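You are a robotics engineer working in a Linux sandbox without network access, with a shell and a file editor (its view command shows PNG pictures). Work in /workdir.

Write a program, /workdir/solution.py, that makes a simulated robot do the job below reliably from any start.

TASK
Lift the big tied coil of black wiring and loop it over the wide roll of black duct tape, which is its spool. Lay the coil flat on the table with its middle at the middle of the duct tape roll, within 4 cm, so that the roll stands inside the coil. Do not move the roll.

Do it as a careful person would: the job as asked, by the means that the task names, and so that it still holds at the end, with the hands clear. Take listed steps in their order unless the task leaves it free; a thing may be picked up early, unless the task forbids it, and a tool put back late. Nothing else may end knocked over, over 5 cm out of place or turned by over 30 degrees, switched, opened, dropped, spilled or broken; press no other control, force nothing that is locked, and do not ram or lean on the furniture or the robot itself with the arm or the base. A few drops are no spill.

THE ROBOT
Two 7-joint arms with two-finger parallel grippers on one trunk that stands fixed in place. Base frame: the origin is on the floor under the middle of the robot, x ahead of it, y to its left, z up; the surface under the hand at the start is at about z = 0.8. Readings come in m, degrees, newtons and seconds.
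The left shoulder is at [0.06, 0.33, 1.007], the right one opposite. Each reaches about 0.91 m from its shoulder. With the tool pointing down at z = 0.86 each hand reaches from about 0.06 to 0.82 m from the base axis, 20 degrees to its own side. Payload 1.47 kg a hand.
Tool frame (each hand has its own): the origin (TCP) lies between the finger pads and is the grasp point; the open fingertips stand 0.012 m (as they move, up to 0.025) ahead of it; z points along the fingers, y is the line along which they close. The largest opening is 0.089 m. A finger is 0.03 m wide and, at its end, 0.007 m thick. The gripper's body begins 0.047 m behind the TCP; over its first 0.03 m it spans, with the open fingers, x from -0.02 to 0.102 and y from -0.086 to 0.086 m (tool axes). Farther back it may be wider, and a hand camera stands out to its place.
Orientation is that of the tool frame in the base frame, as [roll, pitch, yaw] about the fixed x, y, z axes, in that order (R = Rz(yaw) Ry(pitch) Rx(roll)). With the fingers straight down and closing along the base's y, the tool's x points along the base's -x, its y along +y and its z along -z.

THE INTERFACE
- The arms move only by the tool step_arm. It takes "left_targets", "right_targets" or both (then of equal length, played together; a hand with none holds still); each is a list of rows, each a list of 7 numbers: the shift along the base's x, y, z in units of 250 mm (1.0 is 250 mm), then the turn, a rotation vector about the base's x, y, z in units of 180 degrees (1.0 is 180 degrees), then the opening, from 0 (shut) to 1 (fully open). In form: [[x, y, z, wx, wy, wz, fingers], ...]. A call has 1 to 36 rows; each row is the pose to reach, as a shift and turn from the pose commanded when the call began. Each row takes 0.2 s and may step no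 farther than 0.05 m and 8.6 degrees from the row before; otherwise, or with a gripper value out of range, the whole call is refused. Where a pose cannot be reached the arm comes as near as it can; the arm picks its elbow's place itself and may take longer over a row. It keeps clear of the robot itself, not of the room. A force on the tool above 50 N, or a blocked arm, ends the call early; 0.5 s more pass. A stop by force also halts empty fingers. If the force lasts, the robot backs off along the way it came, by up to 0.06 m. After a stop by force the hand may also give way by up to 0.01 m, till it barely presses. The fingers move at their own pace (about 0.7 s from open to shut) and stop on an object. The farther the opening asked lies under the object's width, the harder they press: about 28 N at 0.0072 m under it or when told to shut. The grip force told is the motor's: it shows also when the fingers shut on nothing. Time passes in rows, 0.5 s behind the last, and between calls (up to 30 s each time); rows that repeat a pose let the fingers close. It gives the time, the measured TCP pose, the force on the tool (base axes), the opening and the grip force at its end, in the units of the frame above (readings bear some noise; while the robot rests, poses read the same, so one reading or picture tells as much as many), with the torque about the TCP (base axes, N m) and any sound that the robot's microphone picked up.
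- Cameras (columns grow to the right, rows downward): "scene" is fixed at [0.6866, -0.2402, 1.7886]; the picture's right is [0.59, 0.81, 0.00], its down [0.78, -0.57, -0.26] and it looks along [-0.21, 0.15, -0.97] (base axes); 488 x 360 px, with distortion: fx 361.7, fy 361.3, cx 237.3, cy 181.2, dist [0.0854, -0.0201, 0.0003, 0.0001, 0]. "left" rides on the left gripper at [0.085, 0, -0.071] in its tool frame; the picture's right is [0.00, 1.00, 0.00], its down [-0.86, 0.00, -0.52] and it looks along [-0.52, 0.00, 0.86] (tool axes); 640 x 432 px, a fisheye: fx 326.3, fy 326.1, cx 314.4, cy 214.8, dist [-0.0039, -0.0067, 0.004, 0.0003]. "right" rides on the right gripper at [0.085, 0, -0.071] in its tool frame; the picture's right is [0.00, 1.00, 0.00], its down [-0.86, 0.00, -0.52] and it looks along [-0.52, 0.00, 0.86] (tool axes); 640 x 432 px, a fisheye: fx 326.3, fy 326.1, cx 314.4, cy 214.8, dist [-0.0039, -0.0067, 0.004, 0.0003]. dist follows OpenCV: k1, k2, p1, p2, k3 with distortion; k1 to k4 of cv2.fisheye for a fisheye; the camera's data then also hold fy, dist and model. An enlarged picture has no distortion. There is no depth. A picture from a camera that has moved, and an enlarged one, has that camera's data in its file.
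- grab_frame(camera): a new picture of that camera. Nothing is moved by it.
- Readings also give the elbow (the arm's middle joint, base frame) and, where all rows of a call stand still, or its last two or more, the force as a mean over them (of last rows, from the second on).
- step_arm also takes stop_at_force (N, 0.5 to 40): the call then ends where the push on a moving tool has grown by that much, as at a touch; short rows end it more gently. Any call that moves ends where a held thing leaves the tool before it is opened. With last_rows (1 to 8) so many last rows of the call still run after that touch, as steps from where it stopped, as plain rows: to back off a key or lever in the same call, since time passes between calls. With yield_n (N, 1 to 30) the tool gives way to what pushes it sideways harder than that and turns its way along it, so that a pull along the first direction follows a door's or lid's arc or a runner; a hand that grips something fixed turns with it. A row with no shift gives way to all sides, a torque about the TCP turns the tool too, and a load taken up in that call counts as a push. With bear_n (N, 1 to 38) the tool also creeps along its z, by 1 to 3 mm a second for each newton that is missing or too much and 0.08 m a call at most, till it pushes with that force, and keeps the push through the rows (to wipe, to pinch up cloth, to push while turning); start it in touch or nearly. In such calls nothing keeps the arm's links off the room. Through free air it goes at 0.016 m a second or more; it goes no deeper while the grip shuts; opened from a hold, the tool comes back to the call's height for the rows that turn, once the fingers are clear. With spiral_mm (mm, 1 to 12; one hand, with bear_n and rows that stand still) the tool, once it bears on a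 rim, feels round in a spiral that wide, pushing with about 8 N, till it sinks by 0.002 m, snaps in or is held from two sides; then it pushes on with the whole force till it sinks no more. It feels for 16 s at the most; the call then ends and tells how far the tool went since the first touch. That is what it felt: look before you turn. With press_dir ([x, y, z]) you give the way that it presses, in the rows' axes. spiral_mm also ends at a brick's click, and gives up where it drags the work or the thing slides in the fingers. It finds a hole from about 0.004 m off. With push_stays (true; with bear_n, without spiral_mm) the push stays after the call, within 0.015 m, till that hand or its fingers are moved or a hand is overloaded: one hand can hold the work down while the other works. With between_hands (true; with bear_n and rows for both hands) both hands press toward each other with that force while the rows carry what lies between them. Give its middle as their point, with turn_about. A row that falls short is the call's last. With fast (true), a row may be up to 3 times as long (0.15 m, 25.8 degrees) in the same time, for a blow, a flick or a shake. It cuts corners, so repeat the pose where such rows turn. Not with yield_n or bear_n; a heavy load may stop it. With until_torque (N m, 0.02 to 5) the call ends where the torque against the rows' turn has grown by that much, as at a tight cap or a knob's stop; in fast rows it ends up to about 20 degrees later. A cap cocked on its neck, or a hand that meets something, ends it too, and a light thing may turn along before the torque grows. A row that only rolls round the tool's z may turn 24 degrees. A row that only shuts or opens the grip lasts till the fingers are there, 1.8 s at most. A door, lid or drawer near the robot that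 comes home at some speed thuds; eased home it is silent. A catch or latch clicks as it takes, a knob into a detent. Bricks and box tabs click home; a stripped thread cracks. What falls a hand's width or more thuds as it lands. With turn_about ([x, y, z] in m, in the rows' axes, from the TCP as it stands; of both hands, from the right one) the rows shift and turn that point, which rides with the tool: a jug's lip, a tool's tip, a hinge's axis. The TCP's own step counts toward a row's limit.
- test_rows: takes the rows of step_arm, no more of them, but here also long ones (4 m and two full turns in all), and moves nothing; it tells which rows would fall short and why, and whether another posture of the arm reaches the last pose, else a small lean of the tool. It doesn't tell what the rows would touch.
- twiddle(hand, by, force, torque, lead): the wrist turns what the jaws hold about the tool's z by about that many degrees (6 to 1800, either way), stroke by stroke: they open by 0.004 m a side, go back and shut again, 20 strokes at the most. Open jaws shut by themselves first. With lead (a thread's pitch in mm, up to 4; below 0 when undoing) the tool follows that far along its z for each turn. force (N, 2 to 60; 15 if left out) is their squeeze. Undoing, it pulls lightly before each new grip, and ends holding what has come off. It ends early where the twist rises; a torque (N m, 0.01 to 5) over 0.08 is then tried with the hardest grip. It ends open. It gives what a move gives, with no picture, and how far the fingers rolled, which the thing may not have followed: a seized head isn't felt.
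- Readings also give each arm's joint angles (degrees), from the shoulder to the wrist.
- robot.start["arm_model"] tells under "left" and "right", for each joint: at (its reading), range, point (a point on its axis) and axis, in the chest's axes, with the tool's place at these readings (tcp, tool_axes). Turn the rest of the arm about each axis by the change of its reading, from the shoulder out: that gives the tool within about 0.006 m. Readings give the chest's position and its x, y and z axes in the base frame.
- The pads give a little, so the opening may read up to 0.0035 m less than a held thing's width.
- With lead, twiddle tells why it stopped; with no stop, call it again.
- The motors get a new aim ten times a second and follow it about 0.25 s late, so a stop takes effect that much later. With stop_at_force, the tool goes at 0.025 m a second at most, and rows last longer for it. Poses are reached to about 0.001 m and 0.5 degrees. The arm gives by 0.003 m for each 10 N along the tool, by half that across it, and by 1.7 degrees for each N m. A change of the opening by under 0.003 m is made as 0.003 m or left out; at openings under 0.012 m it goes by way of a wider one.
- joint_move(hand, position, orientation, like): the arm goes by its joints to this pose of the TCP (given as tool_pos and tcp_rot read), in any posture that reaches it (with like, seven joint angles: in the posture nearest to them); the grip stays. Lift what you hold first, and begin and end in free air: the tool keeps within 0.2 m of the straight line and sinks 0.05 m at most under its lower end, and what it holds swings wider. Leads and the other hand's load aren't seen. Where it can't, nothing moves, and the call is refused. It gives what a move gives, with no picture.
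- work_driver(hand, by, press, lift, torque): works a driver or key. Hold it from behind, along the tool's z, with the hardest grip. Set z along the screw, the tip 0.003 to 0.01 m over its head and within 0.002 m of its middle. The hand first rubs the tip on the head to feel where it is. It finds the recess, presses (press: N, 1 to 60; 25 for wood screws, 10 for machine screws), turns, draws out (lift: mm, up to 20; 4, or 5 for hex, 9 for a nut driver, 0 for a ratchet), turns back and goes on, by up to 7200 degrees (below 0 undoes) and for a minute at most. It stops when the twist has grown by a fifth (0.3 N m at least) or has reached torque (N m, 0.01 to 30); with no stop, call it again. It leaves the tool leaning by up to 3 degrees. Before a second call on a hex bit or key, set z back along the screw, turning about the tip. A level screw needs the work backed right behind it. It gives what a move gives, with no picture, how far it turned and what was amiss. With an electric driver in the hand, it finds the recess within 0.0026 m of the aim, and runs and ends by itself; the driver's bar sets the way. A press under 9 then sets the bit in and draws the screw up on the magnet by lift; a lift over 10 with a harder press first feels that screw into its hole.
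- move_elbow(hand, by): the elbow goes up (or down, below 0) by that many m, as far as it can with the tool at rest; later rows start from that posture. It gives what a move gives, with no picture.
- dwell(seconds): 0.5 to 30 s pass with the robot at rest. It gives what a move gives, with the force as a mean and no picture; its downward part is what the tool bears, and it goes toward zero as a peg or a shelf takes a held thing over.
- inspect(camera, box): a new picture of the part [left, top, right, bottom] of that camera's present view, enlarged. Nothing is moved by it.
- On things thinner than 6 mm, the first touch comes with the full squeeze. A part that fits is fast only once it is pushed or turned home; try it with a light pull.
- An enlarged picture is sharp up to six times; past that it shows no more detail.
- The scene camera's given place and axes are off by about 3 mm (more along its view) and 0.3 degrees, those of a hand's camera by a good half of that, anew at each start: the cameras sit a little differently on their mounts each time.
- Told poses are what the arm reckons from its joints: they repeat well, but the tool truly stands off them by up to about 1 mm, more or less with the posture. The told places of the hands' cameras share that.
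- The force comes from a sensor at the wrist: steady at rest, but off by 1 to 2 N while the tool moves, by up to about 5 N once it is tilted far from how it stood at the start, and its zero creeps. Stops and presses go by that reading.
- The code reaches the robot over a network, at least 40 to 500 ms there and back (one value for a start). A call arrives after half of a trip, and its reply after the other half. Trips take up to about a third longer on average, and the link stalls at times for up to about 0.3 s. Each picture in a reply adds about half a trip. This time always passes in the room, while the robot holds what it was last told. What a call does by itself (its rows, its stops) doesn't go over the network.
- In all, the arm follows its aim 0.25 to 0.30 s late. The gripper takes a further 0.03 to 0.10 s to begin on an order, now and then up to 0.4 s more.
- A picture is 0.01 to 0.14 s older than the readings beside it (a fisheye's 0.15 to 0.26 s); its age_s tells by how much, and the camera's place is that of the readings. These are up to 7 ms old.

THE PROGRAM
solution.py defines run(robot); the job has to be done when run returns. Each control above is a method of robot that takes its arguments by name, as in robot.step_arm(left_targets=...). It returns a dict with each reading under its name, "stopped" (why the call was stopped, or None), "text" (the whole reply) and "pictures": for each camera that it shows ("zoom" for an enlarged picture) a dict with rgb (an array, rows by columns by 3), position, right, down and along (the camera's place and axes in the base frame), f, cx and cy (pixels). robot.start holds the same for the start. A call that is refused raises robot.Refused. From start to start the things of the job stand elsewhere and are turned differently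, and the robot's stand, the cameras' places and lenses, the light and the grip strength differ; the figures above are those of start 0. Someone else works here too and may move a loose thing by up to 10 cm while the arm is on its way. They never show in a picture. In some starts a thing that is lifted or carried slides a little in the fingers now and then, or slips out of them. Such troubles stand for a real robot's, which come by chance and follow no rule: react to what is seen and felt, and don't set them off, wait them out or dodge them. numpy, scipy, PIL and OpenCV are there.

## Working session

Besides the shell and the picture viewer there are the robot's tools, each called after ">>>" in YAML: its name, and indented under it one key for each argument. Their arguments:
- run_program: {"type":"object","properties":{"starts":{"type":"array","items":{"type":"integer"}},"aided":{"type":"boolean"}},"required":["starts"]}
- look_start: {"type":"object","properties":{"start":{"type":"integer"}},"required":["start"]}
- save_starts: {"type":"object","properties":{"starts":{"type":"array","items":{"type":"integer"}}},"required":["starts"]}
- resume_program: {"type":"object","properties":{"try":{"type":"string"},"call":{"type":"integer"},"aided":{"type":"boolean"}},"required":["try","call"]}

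Start 0 reads:
clock: 0.0
left_tool_pos: [0.3812, 0.0893, 1.0651]
left_tcp_rot: [-180.0, 0.1, -180.0]
left_wrist_force: [0.0, 0.0, 0.0]
left_moment: [0.0, 0.0, 0.0]
left_gripper_width: 0.0889
left_grasp_force: 0.0
left_joint angles: [49.8, -15.5, -11.1, 116.6, -3.1, 78.6, -140.4]
left_elbow: [0.0489, 0.358, 1.3031]
right_tool_pos: [0.4238, -0.1865, 1.0387]
right_tcp_rot: [-180.0, 0.0, 180.0]
right_wrist_force: [0.0, 0.0, 0.0]
right_moment: [0.0, 0.0, 0.0]
right_gripper_width: 0.0889
right_grasp_force: 0.0
right_joint angles: [81.3, -28.3, -48.5, 121.6, -21.3, 78.8, -139.3]
right_elbow: [0.0818, -0.443, 1.281]
chest position: [-0.0002, 0.0001, 1.007]
chest axes: [[1.0, -0.0002, 0.0], [0.0002, 1.0, 0.0], [0.0, 0.0, 1.0]]
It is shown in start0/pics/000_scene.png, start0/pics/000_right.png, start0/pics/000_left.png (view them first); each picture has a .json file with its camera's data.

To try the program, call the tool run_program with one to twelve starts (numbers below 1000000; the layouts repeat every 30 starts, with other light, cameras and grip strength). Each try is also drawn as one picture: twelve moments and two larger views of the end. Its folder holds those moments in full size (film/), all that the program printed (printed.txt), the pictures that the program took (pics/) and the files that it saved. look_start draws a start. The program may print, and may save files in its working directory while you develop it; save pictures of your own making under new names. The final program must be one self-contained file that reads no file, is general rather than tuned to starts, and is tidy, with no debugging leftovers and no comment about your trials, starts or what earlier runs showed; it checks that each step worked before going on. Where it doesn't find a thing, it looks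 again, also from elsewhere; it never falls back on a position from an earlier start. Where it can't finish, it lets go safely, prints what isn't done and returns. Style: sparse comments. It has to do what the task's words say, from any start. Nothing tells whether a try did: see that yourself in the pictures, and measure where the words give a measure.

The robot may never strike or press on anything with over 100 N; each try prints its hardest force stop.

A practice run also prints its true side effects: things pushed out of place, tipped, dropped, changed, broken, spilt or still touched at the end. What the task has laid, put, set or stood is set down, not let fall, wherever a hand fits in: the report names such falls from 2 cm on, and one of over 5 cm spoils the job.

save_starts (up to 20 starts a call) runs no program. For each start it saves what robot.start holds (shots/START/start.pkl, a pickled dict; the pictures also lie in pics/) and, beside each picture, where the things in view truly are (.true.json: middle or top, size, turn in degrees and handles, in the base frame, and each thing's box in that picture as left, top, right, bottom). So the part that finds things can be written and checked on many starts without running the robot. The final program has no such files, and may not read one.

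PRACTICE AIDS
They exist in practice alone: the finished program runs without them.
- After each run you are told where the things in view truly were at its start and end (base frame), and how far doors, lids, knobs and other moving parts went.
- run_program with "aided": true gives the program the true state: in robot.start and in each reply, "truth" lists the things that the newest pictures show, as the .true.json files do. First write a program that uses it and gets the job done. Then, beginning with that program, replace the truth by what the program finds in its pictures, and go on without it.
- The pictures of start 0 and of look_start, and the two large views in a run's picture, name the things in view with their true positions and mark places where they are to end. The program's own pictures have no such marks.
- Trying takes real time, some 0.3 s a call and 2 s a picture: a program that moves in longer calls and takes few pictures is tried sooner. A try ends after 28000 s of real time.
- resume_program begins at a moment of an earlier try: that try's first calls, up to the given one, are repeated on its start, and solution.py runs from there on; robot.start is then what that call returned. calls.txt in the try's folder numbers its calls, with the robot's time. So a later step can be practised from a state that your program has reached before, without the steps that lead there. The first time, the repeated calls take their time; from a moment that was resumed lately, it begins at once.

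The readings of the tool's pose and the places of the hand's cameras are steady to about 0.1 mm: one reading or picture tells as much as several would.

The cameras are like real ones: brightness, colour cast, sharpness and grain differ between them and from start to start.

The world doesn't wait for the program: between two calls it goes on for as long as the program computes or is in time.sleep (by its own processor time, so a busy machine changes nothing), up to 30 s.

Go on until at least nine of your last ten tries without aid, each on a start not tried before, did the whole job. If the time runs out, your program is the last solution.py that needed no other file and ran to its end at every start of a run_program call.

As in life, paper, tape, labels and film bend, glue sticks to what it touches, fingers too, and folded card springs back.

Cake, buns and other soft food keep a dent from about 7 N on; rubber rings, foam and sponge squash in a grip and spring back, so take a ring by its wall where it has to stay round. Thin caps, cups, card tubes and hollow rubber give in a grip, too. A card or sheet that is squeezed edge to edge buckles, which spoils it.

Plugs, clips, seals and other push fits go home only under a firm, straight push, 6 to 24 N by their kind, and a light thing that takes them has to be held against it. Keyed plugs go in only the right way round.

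```bash
cd /workdir; ls -laR . | head -50; cat start0/pics/*.json
```

```text
.:
total 16
drwxr-xr-x  4 agent agent 4096 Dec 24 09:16 .
drwxr-xr-x 22 root  root  4096 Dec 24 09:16 ..
drwxr-xr-x  2 agent agent 4096 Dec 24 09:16 pics
drwxr-xr-x  3 agent agent 4096 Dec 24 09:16 start0

./pics:
total 8
drwxr-xr-x 2 agent agent 4096 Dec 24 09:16 .
drwxr-xr-x 4 agent agent 4096 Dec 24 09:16 ..

./start0:
total 12
drwxr-xr-x 3 agent agent 4096 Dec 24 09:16 .
drwxr-xr-x 4 agent agent 4096 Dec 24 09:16 ..
drwxr-xr-x 2 agent agent 4096 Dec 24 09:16 pics

./start0/pics:
total 988
drwxr-xr-x 2 agent agent   4096 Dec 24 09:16 .
drwxr-xr-x 3 agent agent   4096 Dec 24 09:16 ..
-rw-r--r-- 1 agent agent    270 Jan  1  1970 000_left.json
-rw-r--r-- 1 agent agent 359444 Jan  1  1970 000_left.png
-rw-r--r-- 1 agent agent    271 Jan  1  1970 000_right.json
-rw-r--r-- 1 agent agent 384927 Jan  1  1970 000_right.png
-rw-r--r-- 1 agent agent    276 Jan  1  1970 000_scene.json
-rw-r--r-- 1 agent agent 242455 Jan  1  1970 000_scene.png
{"position": [0.2957, 0.0885, 1.1343], "right": [-0.0009, 1.0, 0.0007], "down": [0.8552, 0.0003, 0.5183], "along": [0.5183, 0.001, -0.8552], "f": 326.3, "cx": 314.4, "cy": 214.8, "fy": 326.1, "dist": [-0.0039, -0.0067, 0.004, 0.0003], "model": "fisheye", "age_s": 0.173}{"position": [0.3385, -0.1857, 1.1105], "right": [-0.0009, 1.0, -0.0001], "down": [0.8561, 0.0008, 0.517], "along": [0.517, 0.0004, -0.8561], "f": 326.3, "cx": 314.4, "cy": 214.8, "fy": 326.1, "dist": [-0.0039, -0.0067, 0.004, 0.0003], "model": "fisheye", "age_s": 0.231}{"position": [0.6866, -0.2402, 1.7886], "right": [0.5928, 0.8053, 0.0], "down": [0.7786, -0.5731, -0.2554], "along": [-0.2057, 0.1514, -0.9668], "f": 361.7, "cx": 237.3, "cy": 181.2, "fy": 361.3, "dist": [0.0854, -0.0201, 0.0003, 0.0001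, 0], "model": "radial", "age_s": 0.101}
```

View /workdir/start0/pics/000_scene.png

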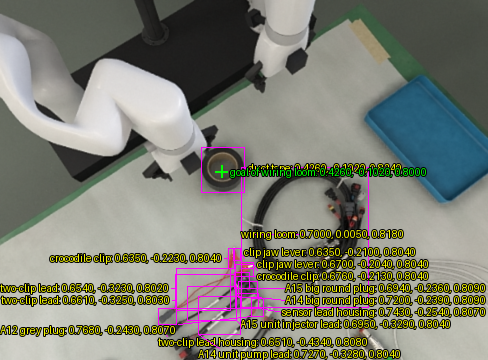

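View /workdir/start0/pics/000_right.png

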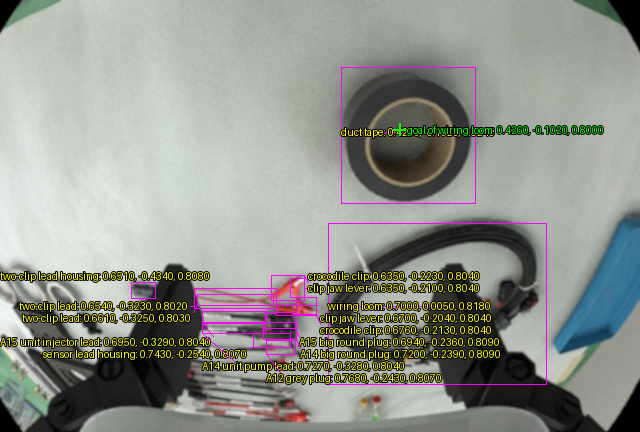

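View /workdir/start0/pics/000_left.png

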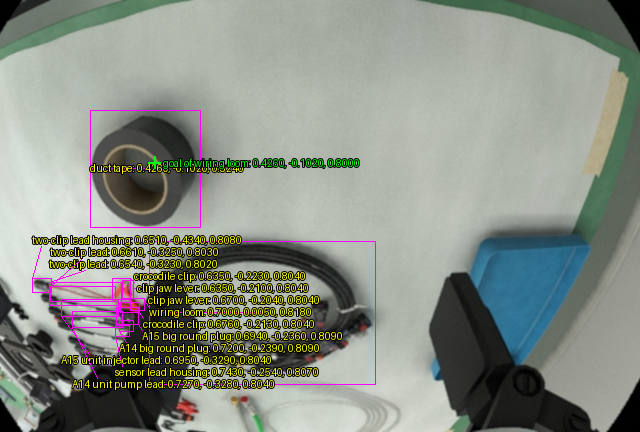

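>>> save_starts:
  starts: [0,1,2,3,4,5,6,7,8,9,10,11,12,13,14,15,16,17,18,19]

```text
shots/0: start.pkl, pics/000_scene.true.json, pics/000_right.true.json, pics/000_left.true.json
shots/1: start.pkl, pics/000_scene.true.json, pics/000_right.true.json, pics/000_left.true.json
shots/2: start.pkl, pics/000_scene.true.json, pics/000_right.true.json, pics/000_left.true.json
shots/3: start.pkl, pics/000_scene.true.json, pics/000_right.true.json, pics/000_left.true.json
shots/4: start.pkl, pics/000_scene.true.json, pics/000_right.true.json, pics/000_left.true.json
shots/5: start.pkl, pics/000_scene.true.json, pics/000_right.true.json, pics/000_left.true.json
shots/6: start.pkl, pics/000_scene.true.json, pics/000_right.true.json, pics/000_left.true.json
shots/7: start.pkl, pics/000_scene.true.json, pics/000_right.true.json, pics/000_left.true.json
shots/8: start.pkl, pics/000_scene.true.json, pics/000_right.true.json, pics/000_left.true.json
shots/9: start.pkl, pics/000_scene.true.json, pics/000_right.true.json, pics/000_left.true.json
shots/10: start.pkl, pics/000_scene.true.json, pics/000_right.true.json, pics/000_left.true.json
shots/11: start.pkl, pics/000_scene.true.json, pics/000_right.true.json, pics/000_left.true.json
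shots/12: start.pkl, pics/000_scene.true.json, pics/000_right.true.json, pics/000_left.true.json
shots/13: start.pkl, pics/000_scene.true.json, pics/000_right.true.json, pics/000_left.true.json
shots/14: start.pkl, pics/000_scene.true.json, pics/000_right.true.json, pics/000_left.true.json
shots/15: start.pkl, pics/000_scene.true.json, pics/000_right.true.json, pics/000_left.true.json
shots/16: start.pkl, pics/000_scene.true.json, pics/000_right.true.json, pics/000_left.true.json
shots/17: start.pkl, pics/000_scene.true.json, pics/000_right.true.json, pics/000_left.true.json
shots/18: start.pkl, pics/000_scene.true.json, pics/000_right.true.json, pics/000_left.true.json
shots/19: start.pkl, pics/000_scene.true.json, pics/000_right.true.json, pics/000_left.true.json
```

```bash
cd /workdir; ls -R shots | head -40; cat shots/0/pics/*scene.true.json; nproc; python3 -c "import cv2,scipy,numpy;print(cv2.__version__,scipy.__version__,numpy.__version__)"
```

```text
shots:
0
1
10
11
12
13
14
15
16
17
18
19
2
3
4
5
6
7
8
9

shots/0:
pics
start.pkl

shots/0/pics:
000_left.json
000_left.png
000_left.true.json
000_right.json
000_right.png
000_right.true.json
000_scene.json
000_scene.png
000_scene.true.json

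shots/1:
pics
start.pkl
{"time_s": 0.0, "things": [{"name": "wiring loom", "centre": [0.7, 0.005, 0.818], "size": [0.347, 0.329, 0.038], "yaw": -90.0, "tilt": 0, "foot_top_z": [0.799, 0.838], "box": [241, 167, 368, 307]}, {"name": "table edge strip", "top": [0.37, -0.35, 0.8], "size": [1.2, 0.25], "yaw": -90.0}, {"name": "duct tape", "centre": [0.426, -0.102, 0.824], "size": [0.115, 0.115, 0.048], "yaw": -90.0, "tilt": 0, "foot_top_z": [0.8, 0.848], "box": [201, 147, 244, 192]}, {"name": "clip jaw lever", "centre": [0.635, -0.21, 0.804], "handles": [[0.647, -0.208, 0.804]], "moves": "turns", "axis": [0.0, 0.0, -1.0], "pivot": [0.633, -0.216, 0.804], "now": -0.0, "shut_open": [0.0, 26.0], "box": [233, 248, 240, 260]}, {"name": "crocodile clip", "centre": [0.635, -0.223, 0.804], "size": [0.043, 0.039, 0.009], "yaw": -90.0, "tilt": 0, "foot_top_z": [0.8, 0.809], "box": [228, 248, 234, 268]}, {"name": "clip jaw lever", "centre": [0.67, -0.204, 0.804], "handles": [[0.658, -0.209, 0.804]], "moves": "turns", "axis": [0.0, 0.0, 1.0], "pivot": [0.674, -0.208, 0.804], "now": -0.0, "shut_open": [0.0, 26.0], "box": [241, 262, 253, 268]}, {"name": "crocodile clip", "centre": [0.676, -0.213, 0.804], "size": [0.054, 0.015, 0.009], "yaw": -90.0, "tilt": 0, "foot_top_z": [0.8, 0.809], "box": [235, 264, 253, 276]}, {"name": "two-clip lead", "centre": [0.654, -0.323, 0.802], "corners": [[0.673, -0.239, 0.804], [0.673, -0.239, 0.804], [0.65, -0.409, 0.805], [0.65, -0.409, 0.805]], "top_z": 0.805, "box": [175, 274, 235, 308]}, {"name": "A15 big round plug", "centre": [0.694, -0.236, 0.809], "size": [0.023, 0.019, 0.036], "yaw": 5.0, "tilt": 90, "foot_top_z": [0.8, 0.818], "box": [234, 272, 249, 288]}, {"name": "two-clip lead", "centre": [0.661, -0.325, 0.803], "corners": [[0.653, -0.409, 0.805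], [0.651, -0.242, 0.804], [0.651, -0.242, 0.804], [0.653, -0.409, 0.805]], "top_z": 0.805, "box": [176, 268, 230, 310]}, {"name": "A14 big round plug", "centre": [0.72, -0.239, 0.809], "size": [0.023, 0.019, 0.048], "yaw": -1.0, "tilt": 90, "foot_top_z": [0.8, 0.819], "box": [238, 281, 257, 297]}, {"name": "A15 unit injector lead", "centre": [0.695, -0.329, 0.804], "corners": [[0.697, -0.258, 0.807], [0.697, -0.258, 0.807], [0.688, -0.399, 0.805], [0.688, -0.399, 0.805]], "top_z": 0.807, "box": [187, 286, 236, 320]}, {"name": "sensor lead housing", "centre": [0.743, -0.254, 0.807], "size": [0.015, 0.015, 0.055], "yaw": -4.0, "tilt": 90, "foot_top_z": [0.8, 0.815], "box": [236, 293, 258, 308]}, {"name": "two-clip lead housing", "centre": [0.651, -0.434, 0.808], "size": [0.018, 0.015, 0.04], "yaw": -179.0, "tilt": 90, "foot_top_z": [0.8, 0.815], "box": [158, 308, 176, 324]}, {"name": "A14 unit pump lead", "centre": [0.727, -0.328, 0.804], "corners": [[0.731, -0.393, 0.805], [0.722, -0.263, 0.807], [0.722, -0.263, 0.807], [0.731, -0.393, 0.805]], "top_z": 0.807, "box": [198, 296, 240, 334]}, {"name": "A12 grey plug", "centre": [0.768, -0.243, 0.807], "size": [0.015, 0.015, 0.044], "yaw": 20.0, "tilt": 90, "foot_top_z": [0.8, 0.815], "box": [251, 298, 263, 316]}]}2
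4.12.0 1.16.1 2.3.5
```

>>> save_starts:
  starts: [20,21,22,23,24,25,26,27,28,29,30,31,32,33,34,35,36,37,38,39]

```text
shots/20: start.pkl, pics/000_scene.true.json, pics/000_right.true.json, pics/000_left.true.json
shots/21: start.pkl, pics/000_scene.true.json, pics/000_right.true.json, pics/000_left.true.json
shots/22: start.pkl, pics/000_scene.true.json, pics/000_right.true.json, pics/000_left.true.json
shots/23: start.pkl, pics/000_scene.true.json, pics/000_right.true.json, pics/000_left.true.json
shots/24: start.pkl, pics/000_scene.true.json, pics/000_right.true.json, pics/000_left.true.json
shots/25: start.pkl, pics/000_scene.true.json, pics/000_right.true.json, pics/000_left.true.json
shots/26: start.pkl, pics/000_scene.true.json, pics/000_right.true.json, pics/000_left.true.json
shots/27: start.pkl, pics/000_scene.true.json, pics/000_right.true.json, pics/000_left.true.json
shots/28: start.pkl, pics/000_scene.true.json, pics/000_right.true.json, pics/000_left.true.json
shots/29: start.pkl, pics/000_scene.true.json, pics/000_right.true.json, pics/000_left.true.json
shots/30: start.pkl, pics/000_scene.true.json, pics/000_right.true.json, pics/000_left.true.json
shots/31: start.pkl, pics/000_scene.true.json, pics/000_right.true.json, pics/000_left.true.json
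shots/32: start.pkl, pics/000_scene.true.json, pics/000_right.true.json, pics/000_left.true.json
shots/33: start.pkl, pics/000_scene.true.json, pics/000_right.true.json, pics/000_left.true.json
shots/34: start.pkl, pics/000_scene.true.json, pics/000_right.true.json, pics/000_left.true.json
shots/35: start.pkl, pics/000_scene.true.json, pics/000_right.true.json, pics/000_left.true.json
shots/36: start.pkl, pics/000_scene.true.json, pics/000_right.true.json, pics/000_left.true.json
shots/37: start.pkl, pics/000_scene.true.json, pics/000_right.true.json, pics/000_left.true.json
shots/38: start.pkl, pics/000_scene.true.json, pics/000_right.true.json, pics/000_left.true.json
shots/39: start.pkl, pics/000_scene.true.json, pics/000_right.true.json, pics/000_left.true.json
```

```bash
cd /workdir; cat > tab.py <<'E'
import json,pickle,glob,os
import numpy as np
from PIL import Image
S=sorted(int(x) for x in os.listdir('shots'))
for s in S:
    th={}
    for c in ['scene','left','right']:
        for t in json.load(open(f'shots/{s}/pics/000_{c}.true.json'))['things']:
            th[t['name']]=t
    st=pickle.load(open(f'shots/{s}/start.pkl','rb'))
    l=th.get('wiring loom');d=th.get('duct tape')
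    print(s,l and (l['centre'],l['size'],l['yaw'],l['foot_top_z']),d and (d['centre'],d['size']),np.round(st['pictures']['scene']['position'],2),np.round(st['left_tool_pos'],2),np.round(st['right_tool_pos'],2))
print({k:(v if k!='pictures' else {c:list(p) for c,p in v.items()}) for k,v in st.items()})
for k in range(0,len(S),12):
    im=Image.new('RGB',(488*4,360*3))
    for i,s in enumerate(S[k:k+12]):
        im.paste(Image.open(f'shots/{s}/pics/000_scene.png'),(488*(i%4),360*(i//4)))
    im.save(f'pics/m{k}.png')
E
python3 tab.py
```

```text
0 ([0.7, 0.005, 0.818], [0.347, 0.329, 0.038], -90.0, [0.799, 0.838]) ([0.426, -0.102, 0.824], [0.115, 0.115, 0.048]) [ 0.69 -0.24  1.79] [0.38 0.09 1.07] [ 0.42 -0.19  1.04]
1 ([0.7, -0.045, 0.818], [0.347, 0.329, 0.038], -90.0, [0.799, 0.838]) ([0.45, -0.017, 0.824], [0.115, 0.115, 0.048]) [ 0.8  -0.45  2.08] [0.37 0.12 1.11] [ 0.39 -0.24  1.09]
2 ([0.7, 0.005, 0.818], [0.347, 0.329, 0.038], -90.0, [0.799, 0.838]) ([0.413, -0.017, 0.824], [0.115, 0.115, 0.048]) [0.72 0.01 1.82] [0.43 0.18 1.07] [ 0.41 -0.21  1.04]
3 ([0.75, 0.005, 0.818], [0.347, 0.329, 0.038], -90.0, [0.799, 0.838]) ([0.469, -0.103, 0.824], [0.115, 0.115, 0.048]) [0.9  0.06 1.77] [0.37 0.14 1.08] [ 0.34 -0.19  1.11]
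4 ([0.65, 0.006, 0.818], [0.347, 0.329, 0.038], -90.0, [0.799, 0.838]) ([0.411, 0.093, 0.824], [0.115, 0.115, 0.048]) [ 0.73 -0.19  1.77] [0.36 0.16 1.1 ] [ 0.44 -0.14  1.04]
5 ([0.65, -0.045, 0.818], [0.347, 0.329, 0.038], -90.0, [0.799, 0.838]) ([0.384, -0.005, 0.824], [0.115, 0.115, 0.048]) [ 0.71 -0.07  1.81] [0.37 0.12 1.07] [ 0.36 -0.15  1.1 ]
6 ([0.75, 0.005, 0.818], [0.347, 0.329, 0.038], -90.0, [0.799, 0.838]) ([0.482, 0.105, 0.824], [0.115, 0.115, 0.048]) [ 0.89 -0.07  1.79] [0.4  0.24 1.1 ] [ 0.38 -0.1   1.08]
7 ([0.716, -0.043, 0.818], [0.347, 0.329, 0.038], -1.0, [0.799, 0.838]) ([0.465, -0.003, 0.824], [0.115, 0.115, 0.048]) [ 0.57 -0.15  1.83] [0.45 0.11 1.03] [ 0.4  -0.23  1.08]
8 ([0.7, 0.005, 0.818], [0.347, 0.329, 0.038], -90.0, [0.799, 0.838]) ([0.448, 0.128, 0.824], [0.115, 0.115, 0.048]) [ 0.87 -0.01  1.77] [0.34 0.2  1.12] [ 0.37 -0.13  1.13]
9 ([0.7, 0.005, 0.818], [0.347, 0.329, 0.038], -90.0, [0.799, 0.838]) ([0.404, 0.084, 0.824], [0.115, 0.115, 0.048]) [ 0.86 -0.03  1.8 ] [0.44 0.27 1.04] [ 0.38 -0.11  1.09]
10 ([0.7, 0.056, 0.818], [0.347, 0.329, 0.038], -90.0, [0.799, 0.838]) ([0.407, 0.026, 0.824], [0.115, 0.115, 0.048]) [0.8  0.04 1.79] [0.42 0.2  1.05] [ 0.44 -0.14  1.06]
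11 ([0.7, -0.045, 0.818], [0.347, 0.329, 0.038], -90.0, [0.799, 0.838]) ([0.408, 0.042, 0.824], [0.115, 0.115, 0.048]) [0.71 0.08 1.82] [0.44 0.15 1.04] [ 0.34 -0.19  1.11]
12 ([0.75, 0.055, 0.818], [0.347, 0.329, 0.038], -90.0, [0.799, 0.838]) ([0.465, -0.017, 0.824], [0.115, 0.115, 0.048]) [ 0.64 -0.03  1.83] [0.37 0.14 1.09] [ 0.43 -0.18  1.07]
13 ([0.7, 0.005, 0.818], [0.347, 0.329, 0.038], -90.0, [0.799, 0.838]) ([0.408, -0.061, 0.824], [0.115, 0.115, 0.048]) [0.84 0.09 1.78] [0.36 0.15 1.1 ] [ 0.43 -0.16  1.04]
14 ([0.75, 0.005, 0.818], [0.347, 0.329, 0.038], -90.0, [0.799, 0.838]) ([0.461, -0.081, 0.824], [0.115, 0.115, 0.048]) [ 0.89 -0.03  1.78] [0.38 0.1  1.13] [ 0.42 -0.2   1.02]
15 ([0.7, 0.005, 0.818], [0.347, 0.329, 0.038], -90.0, [0.799, 0.838]) ([0.428, -0.104, 0.824], [0.115, 0.115, 0.048]) [ 0.72 -0.26  1.77] [0.38 0.1  1.1 ] [ 0.41 -0.22  1.03]
16 ([0.65, 0.006, 0.818], [0.347, 0.329, 0.038], -90.0, [0.799, 0.838]) ([0.378, 0.115, 0.824], [0.115, 0.115, 0.048]) [0.52 0.1  1.85] [0.4  0.24 1.11] [ 0.39 -0.07  1.13]
17 ([0.75, 0.005, 0.818], [0.347, 0.329, 0.038], -90.0, [0.799, 0.838]) ([0.512, 0.087, 0.824], [0.115, 0.115, 0.048]) [0.9  0.06 1.77] [0.36 0.16 1.12] [ 0.45 -0.12  1.04]
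18 ([0.7, 0.005, 0.818], [0.347, 0.329, 0.038], -90.0, [0.799, 0.838]) ([0.417, -0.15, 0.824], [0.115, 0.115, 0.048]) [ 0.83 -0.12  1.78] [0.45 0.1  1.05] [ 0.34 -0.19  1.11]
19 ([0.75, -0.045, 0.818], [0.347, 0.329, 0.038], -90.0, [0.799, 0.838]) ([0.467, 0.013, 0.824], [0.115, 0.115, 0.048]) [ 0.85 -0.15  1.8 ] [0.42 0.19 1.04] [ 0.4  -0.22  1.05]
20 ([0.693, -0.01, 0.818], [0.347, 0.329, 0.038], 89.0, [0.799, 0.838]) ([0.448, -0.005, 0.824], [0.115, 0.115, 0.048]) [ 0.6  -0.15  1.82] [0.37 0.12 1.11] [ 0.37 -0.13  1.11]
21 ([0.7, -0.045, 0.818], [0.347, 0.329, 0.038], -90.0, [0.799, 0.838]) ([0.415, -0.011, 0.824], [0.115, 0.115, 0.048]) [0.72 0.2  1.79] [0.48 0.13 1.05] [ 0.41 -0.21  1.09]
22 ([0.75, 0.006, 0.818], [0.347, 0.329, 0.038], -90.0, [0.799, 0.838]) ([0.479, -0.012, 0.824], [0.115, 0.115, 0.048]) [0.71 0.02 1.83] [0.42 0.19 1.05] [ 0.36 -0.16  1.1 ]
23 ([0.675, 0.009, 0.818], [0.347, 0.329, 0.038], 90.0, [0.799, 0.838]) ([0.436, 0.068, 0.824], [0.115, 0.115, 0.048]) [0.78 0.09 1.78] [0.36 0.16 1.1 ] [ 0.37 -0.12  1.12]
24 ([0.7, 0.005, 0.818], [0.347, 0.329, 0.038], -90.0, [0.799, 0.838]) ([0.424, -0.182, 0.824], [0.115, 0.115, 0.048]) [ 0.6  -0.02  1.81] [0.38 0.11 1.09] [ 0.45 -0.31  1.03]
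25 ([0.7, 0.005, 0.818], [0.347, 0.329, 0.038], -90.0, [0.799, 0.838]) ([0.411, -0.121, 0.824], [0.115, 0.115, 0.048]) [0.72 0.21 1.78] [0.38 0.08 1.13] [ 0.41 -0.22  1.04]
26 ([0.75, 0.005, 0.818], [0.347, 0.329, 0.038], -90.0, [0.799, 0.838]) ([0.474, -0.12, 0.824], [0.115, 0.115, 0.048]) [0.71 0.21 1.79] [0.44 0.14 1.03] [ 0.4  -0.23  1.11]
27 ([0.65, 0.055, 0.818], [0.347, 0.329, 0.038], -90.0, [0.799, 0.838]) ([0.367, -0.066, 0.824], [0.115, 0.115, 0.048]) [0.32 0.17 1.81] [0.36 0.16 1.1 ] [ 0.43 -0.18  1.03]
28 ([0.7, 0.006, 0.818], [0.347, 0.329, 0.038], -90.0, [0.799, 0.838]) ([0.41, 0.102, 0.824], [0.115, 0.115, 0.048]) [0.74 0.16 1.82] [0.41 0.22 1.1 ] [ 0.36 -0.15  1.13]
29 ([0.65, -0.045, 0.818], [0.347, 0.329, 0.038], -90.0, [0.799, 0.838]) ([0.374, -0.148, 0.824], [0.115, 0.115, 0.048]) [0.29 0.51 1.88] [0.4  0.54 1.06] [ 0.4  -0.23  1.08]
30 ([0.7, 0.005, 0.818], [0.347, 0.329, 0.038], -90.0, [0.799, 0.838]) ([0.426, -0.102, 0.824], [0.115, 0.115, 0.048]) [ 0.72 -0.05  1.81] [0.37 0.12 1.1 ] [ 0.4  -0.23  1.07]
31 ([0.7, -0.045, 0.818], [0.347, 0.329, 0.038], -90.0, [0.799, 0.838]) ([0.45, -0.017, 0.824], [0.115, 0.115, 0.048]) [0.65 0.07 1.82] [0.43 0.16 1.06] [ 0.37 -0.14  1.09]
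32 ([0.7, 0.006, 0.818], [0.347, 0.329, 0.038], -90.0, [0.799, 0.838]) ([0.413, -0.017, 0.824], [0.115, 0.115, 0.048]) [0.76 0.   1.81] [0.43 0.18 1.04] [ 0.35 -0.18  1.13]
33 ([0.75, 0.006, 0.818], [0.347, 0.329, 0.038], -90.0, [0.799, 0.838]) ([0.469, -0.103, 0.824], [0.115, 0.115, 0.048]) [ 0.87 -0.05  1.79] [0.37 0.12 1.12] [ 0.35 -0.18  1.13]
34 ([0.65, 0.005, 0.818], [0.347, 0.329, 0.038], -90.0, [0.799, 0.838]) ([0.411, 0.093, 0.824], [0.115, 0.115, 0.048]) [0.34 0.01 1.82] [0.43 0.18 1.07] [ 0.37 -0.13  1.07]
35 ([0.65, -0.045, 0.818], [0.347, 0.329, 0.038], -90.0, [0.799, 0.838]) ([0.384, -0.005, 0.824], [0.115, 0.115, 0.048]) [0.76 0.08 1.79] [0.36 0.16 1.12] [ 0.37 -0.14  1.09]
36 ([0.75, 0.005, 0.818], [0.347, 0.329, 0.038], -90.0, [0.799, 0.838]) ([0.482, 0.105, 0.824], [0.115, 0.115, 0.048]) [0.77 0.22 1.81] [0.4  0.24 1.07] [ 0.38 -0.1   1.1 ]
37 ([0.716, -0.043, 0.818], [0.347, 0.329, 0.038], -1.0, [0.799, 0.838]) ([0.465, -0.003, 0.824], [0.115, 0.115, 0.048]) [0.77 0.07 1.82] [0.42 0.2  1.06] [ 0.36 -0.16  1.09]
38 ([0.7, 0.005, 0.818], [0.347, 0.329, 0.038], -90.0, [0.799, 0.838]) ([0.448, 0.128, 0.824], [0.115, 0.115, 0.048]) [0.69 0.1  1.82] [0.41 0.22 1.08] [ 0.38 -0.57  1.06]
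39 ([0.7, 0.005, 0.818], [0.347, 0.329, 0.038], -90.0, [0.799, 0.838]) ([0.404, 0.084, 0.824], [0.115, 0.115, 0.048]) [ 0.64 -0.    1.84] [0.42 0.18 1.07] [ 0.36 -0.14  1.1 ]
{'stopped': None, 'text': 'clock: 0.0\nleft_tool_pos: [0.4247, 0.1844, 1.0735]\nleft_tcp_rot: [179.9, 0.0, -180.0]\nleft_wrist_force: [0.0, 0.0, 0.0]\nleft_moment: [0.0, 0.0, 0.0]\nleft_gripper_width: 0.0889\nleft_grasp_force: 0.0\nleft_joint angles: [38.7, -17.4, -14.3, 116.6, -4.4, 80.3, -154.2]\nleft_elbow: [0.0381, 0.364, 1.3021]\nright_tool_pos: [0.3641, -0.1435, 1.105]\nright_tcp_rot: [-180.0, 0.0, -180.0]\nright_wrist_force: [0.0, 0.0, 0.0]\nright_moment: [0.0, 0.0, 0.0]\nright_gripper_width: 0.0889\nright_grasp_force: 0.1\nright_joint angles: [57.5, -24.8, -19.8, 116.6, -8.2, 86.9, -140.2]\nright_elbow: [0.033, -0.4052, 1.2939]\nchest position: [0.0001, -0.0002, 1.007]\nchest axes: [[1.0, -0.0002, 0.0], [0.0002, 1.0, 0.0], [0.0, 0.0, 1.0]]', 'clock': 0.0, 'left_tool_pos': [0.4247, 0.1844, 1.0735], 'left_tcp_rot': [179.9, 0.0, -180.0], 'left_wrist_force': [0.0, 0.0, 0.0], 'left_moment': [0.0, 0.0, 0.0], 'left_gripper_width': 0.0889, 'left_grasp_force': 0.0, 'left_joint angles': [38.7, -17.4, -14.3, 116.6, -4.4, 80.3, -154.2], 'left_elbow': [0.0381, 0.364, 1.3021], 'right_tool_pos': [0.3641, -0.1435, 1.105], 'right_tcp_rot': [-180.0, 0.0, -180.0], 'right_wrist_force': [0.0, 0.0, 0.0], 'right_moment': [0.0, 0.0, 0.0], 'right_gripper_width': 0.0889, 'right_grasp_force': 0.1, 'right_joint angles': [57.5, -24.8, -19.8, 116.6, -8.2, 86.9, -140.2], 'right_elbow': [0.033, -0.4052, 1.2939], 'chest position': [0.0001, -0.0002, 1.007], 'chest axes': [[1.0, -0.0002, 0.0], [0.0002, 1.0, 0.0], [0.0, 0.0, 1.0]], 'pictures': {'scene': ['position', 'right', 'down', 'along', 'f', 'cx', 'cy', 'fy', 'dist', 'model',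 'age_s', 'rgb'], 'right': ['position', 'right', 'down', 'along', 'f', 'cx', 'cy', 'fy', 'dist', 'model', 'age_s', 'rgb'], 'left': ['position', 'right', 'down', 'along', 'f', 'cx', 'cy', 'fy', 'dist', 'model', 'age_s', 'rgb']}, 'arm_model': {'left': {'at': [38.68, -17.38, -14.29, 116.57, -4.35, 80.32, -154.24], 'range': [[-175.0, 175.0], [-116.0, 118.0], [-175.0, 175.0], [-3.0, 181.0], [-175.0, 175.0], [-95.0, 178.0], [-175.0, 175.0]], 'point': [[0.06, 0.33, 0.0], [0.06, 0.33, 0.0], [-0.0083, 0.3847, 0.2796], [0.0377, 0.3645, 0.2948], [0.356, 0.2174, 0.3134], [0.356, 0.2174, 0.3134], [0.4245, 0.1845, 0.2164]], 'axis': [[0.0, 0.0, -1.0], [0.625, 0.7806, 0.0], [0.2331, -0.1867, -0.9544], [0.4218, 0.9037, -0.0737], [-0.8879, 0.4282, 0.1681], [0.4345, 0.9007, 0.0011], [-0.0006, -0.001, 1.0]], 'slides': [False, False, False, False, False, False, False], 'tcp': [0.4246, 0.1846, 0.0667], 'tool_axes': [[-1.0, 0.0, -0.0006], [0.0, 1.0, 0.001], [0.0006, 0.001, -1.0]]}, 'right': {'at': [57.53, -24.79, -19.83, 116.59, -8.19, 86.91, -140.16], 'range': [[-175.0, 175.0], [-116.0, 118.0], [-175.0, 175.0], [-3.0, 181.0], [-175.0, 175.0], [-95.0, 178.0], [-175.0, 175.0]], 'point': [[0.06, -0.33, 0.0], [0.06, -0.33, 0.0], [-0.0059, -0.4336, 0.266], [0.0332, -0.4054, 0.2867], [0.306, -0.192, 0.3449], [0.306, -0.192, 0.3449], [0.3643, -0.1433, 0.2479]], 'axis': [[0.0, 0.0, 1.0], [-0.8437, 0.5368, 0.0], [-0.225, -0.3537, 0.9079], [-0.6284, 0.7648, 0.1422], [0.7666, 0.6399, -0.0537], [-0.6408, 0.7677, -0.0001], [0.0002, 0.0, -1.0]], 'slides': [False, False, False, False, False, False, False], 'tcp': [0.3644, -0.1433, 0.0981], 'tool_axes': [[-1.0, -0.0002, -0.0002], [-0.0002, 1.0, 0.0], [0.0002, 0.0, -1.0]]}}}
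```

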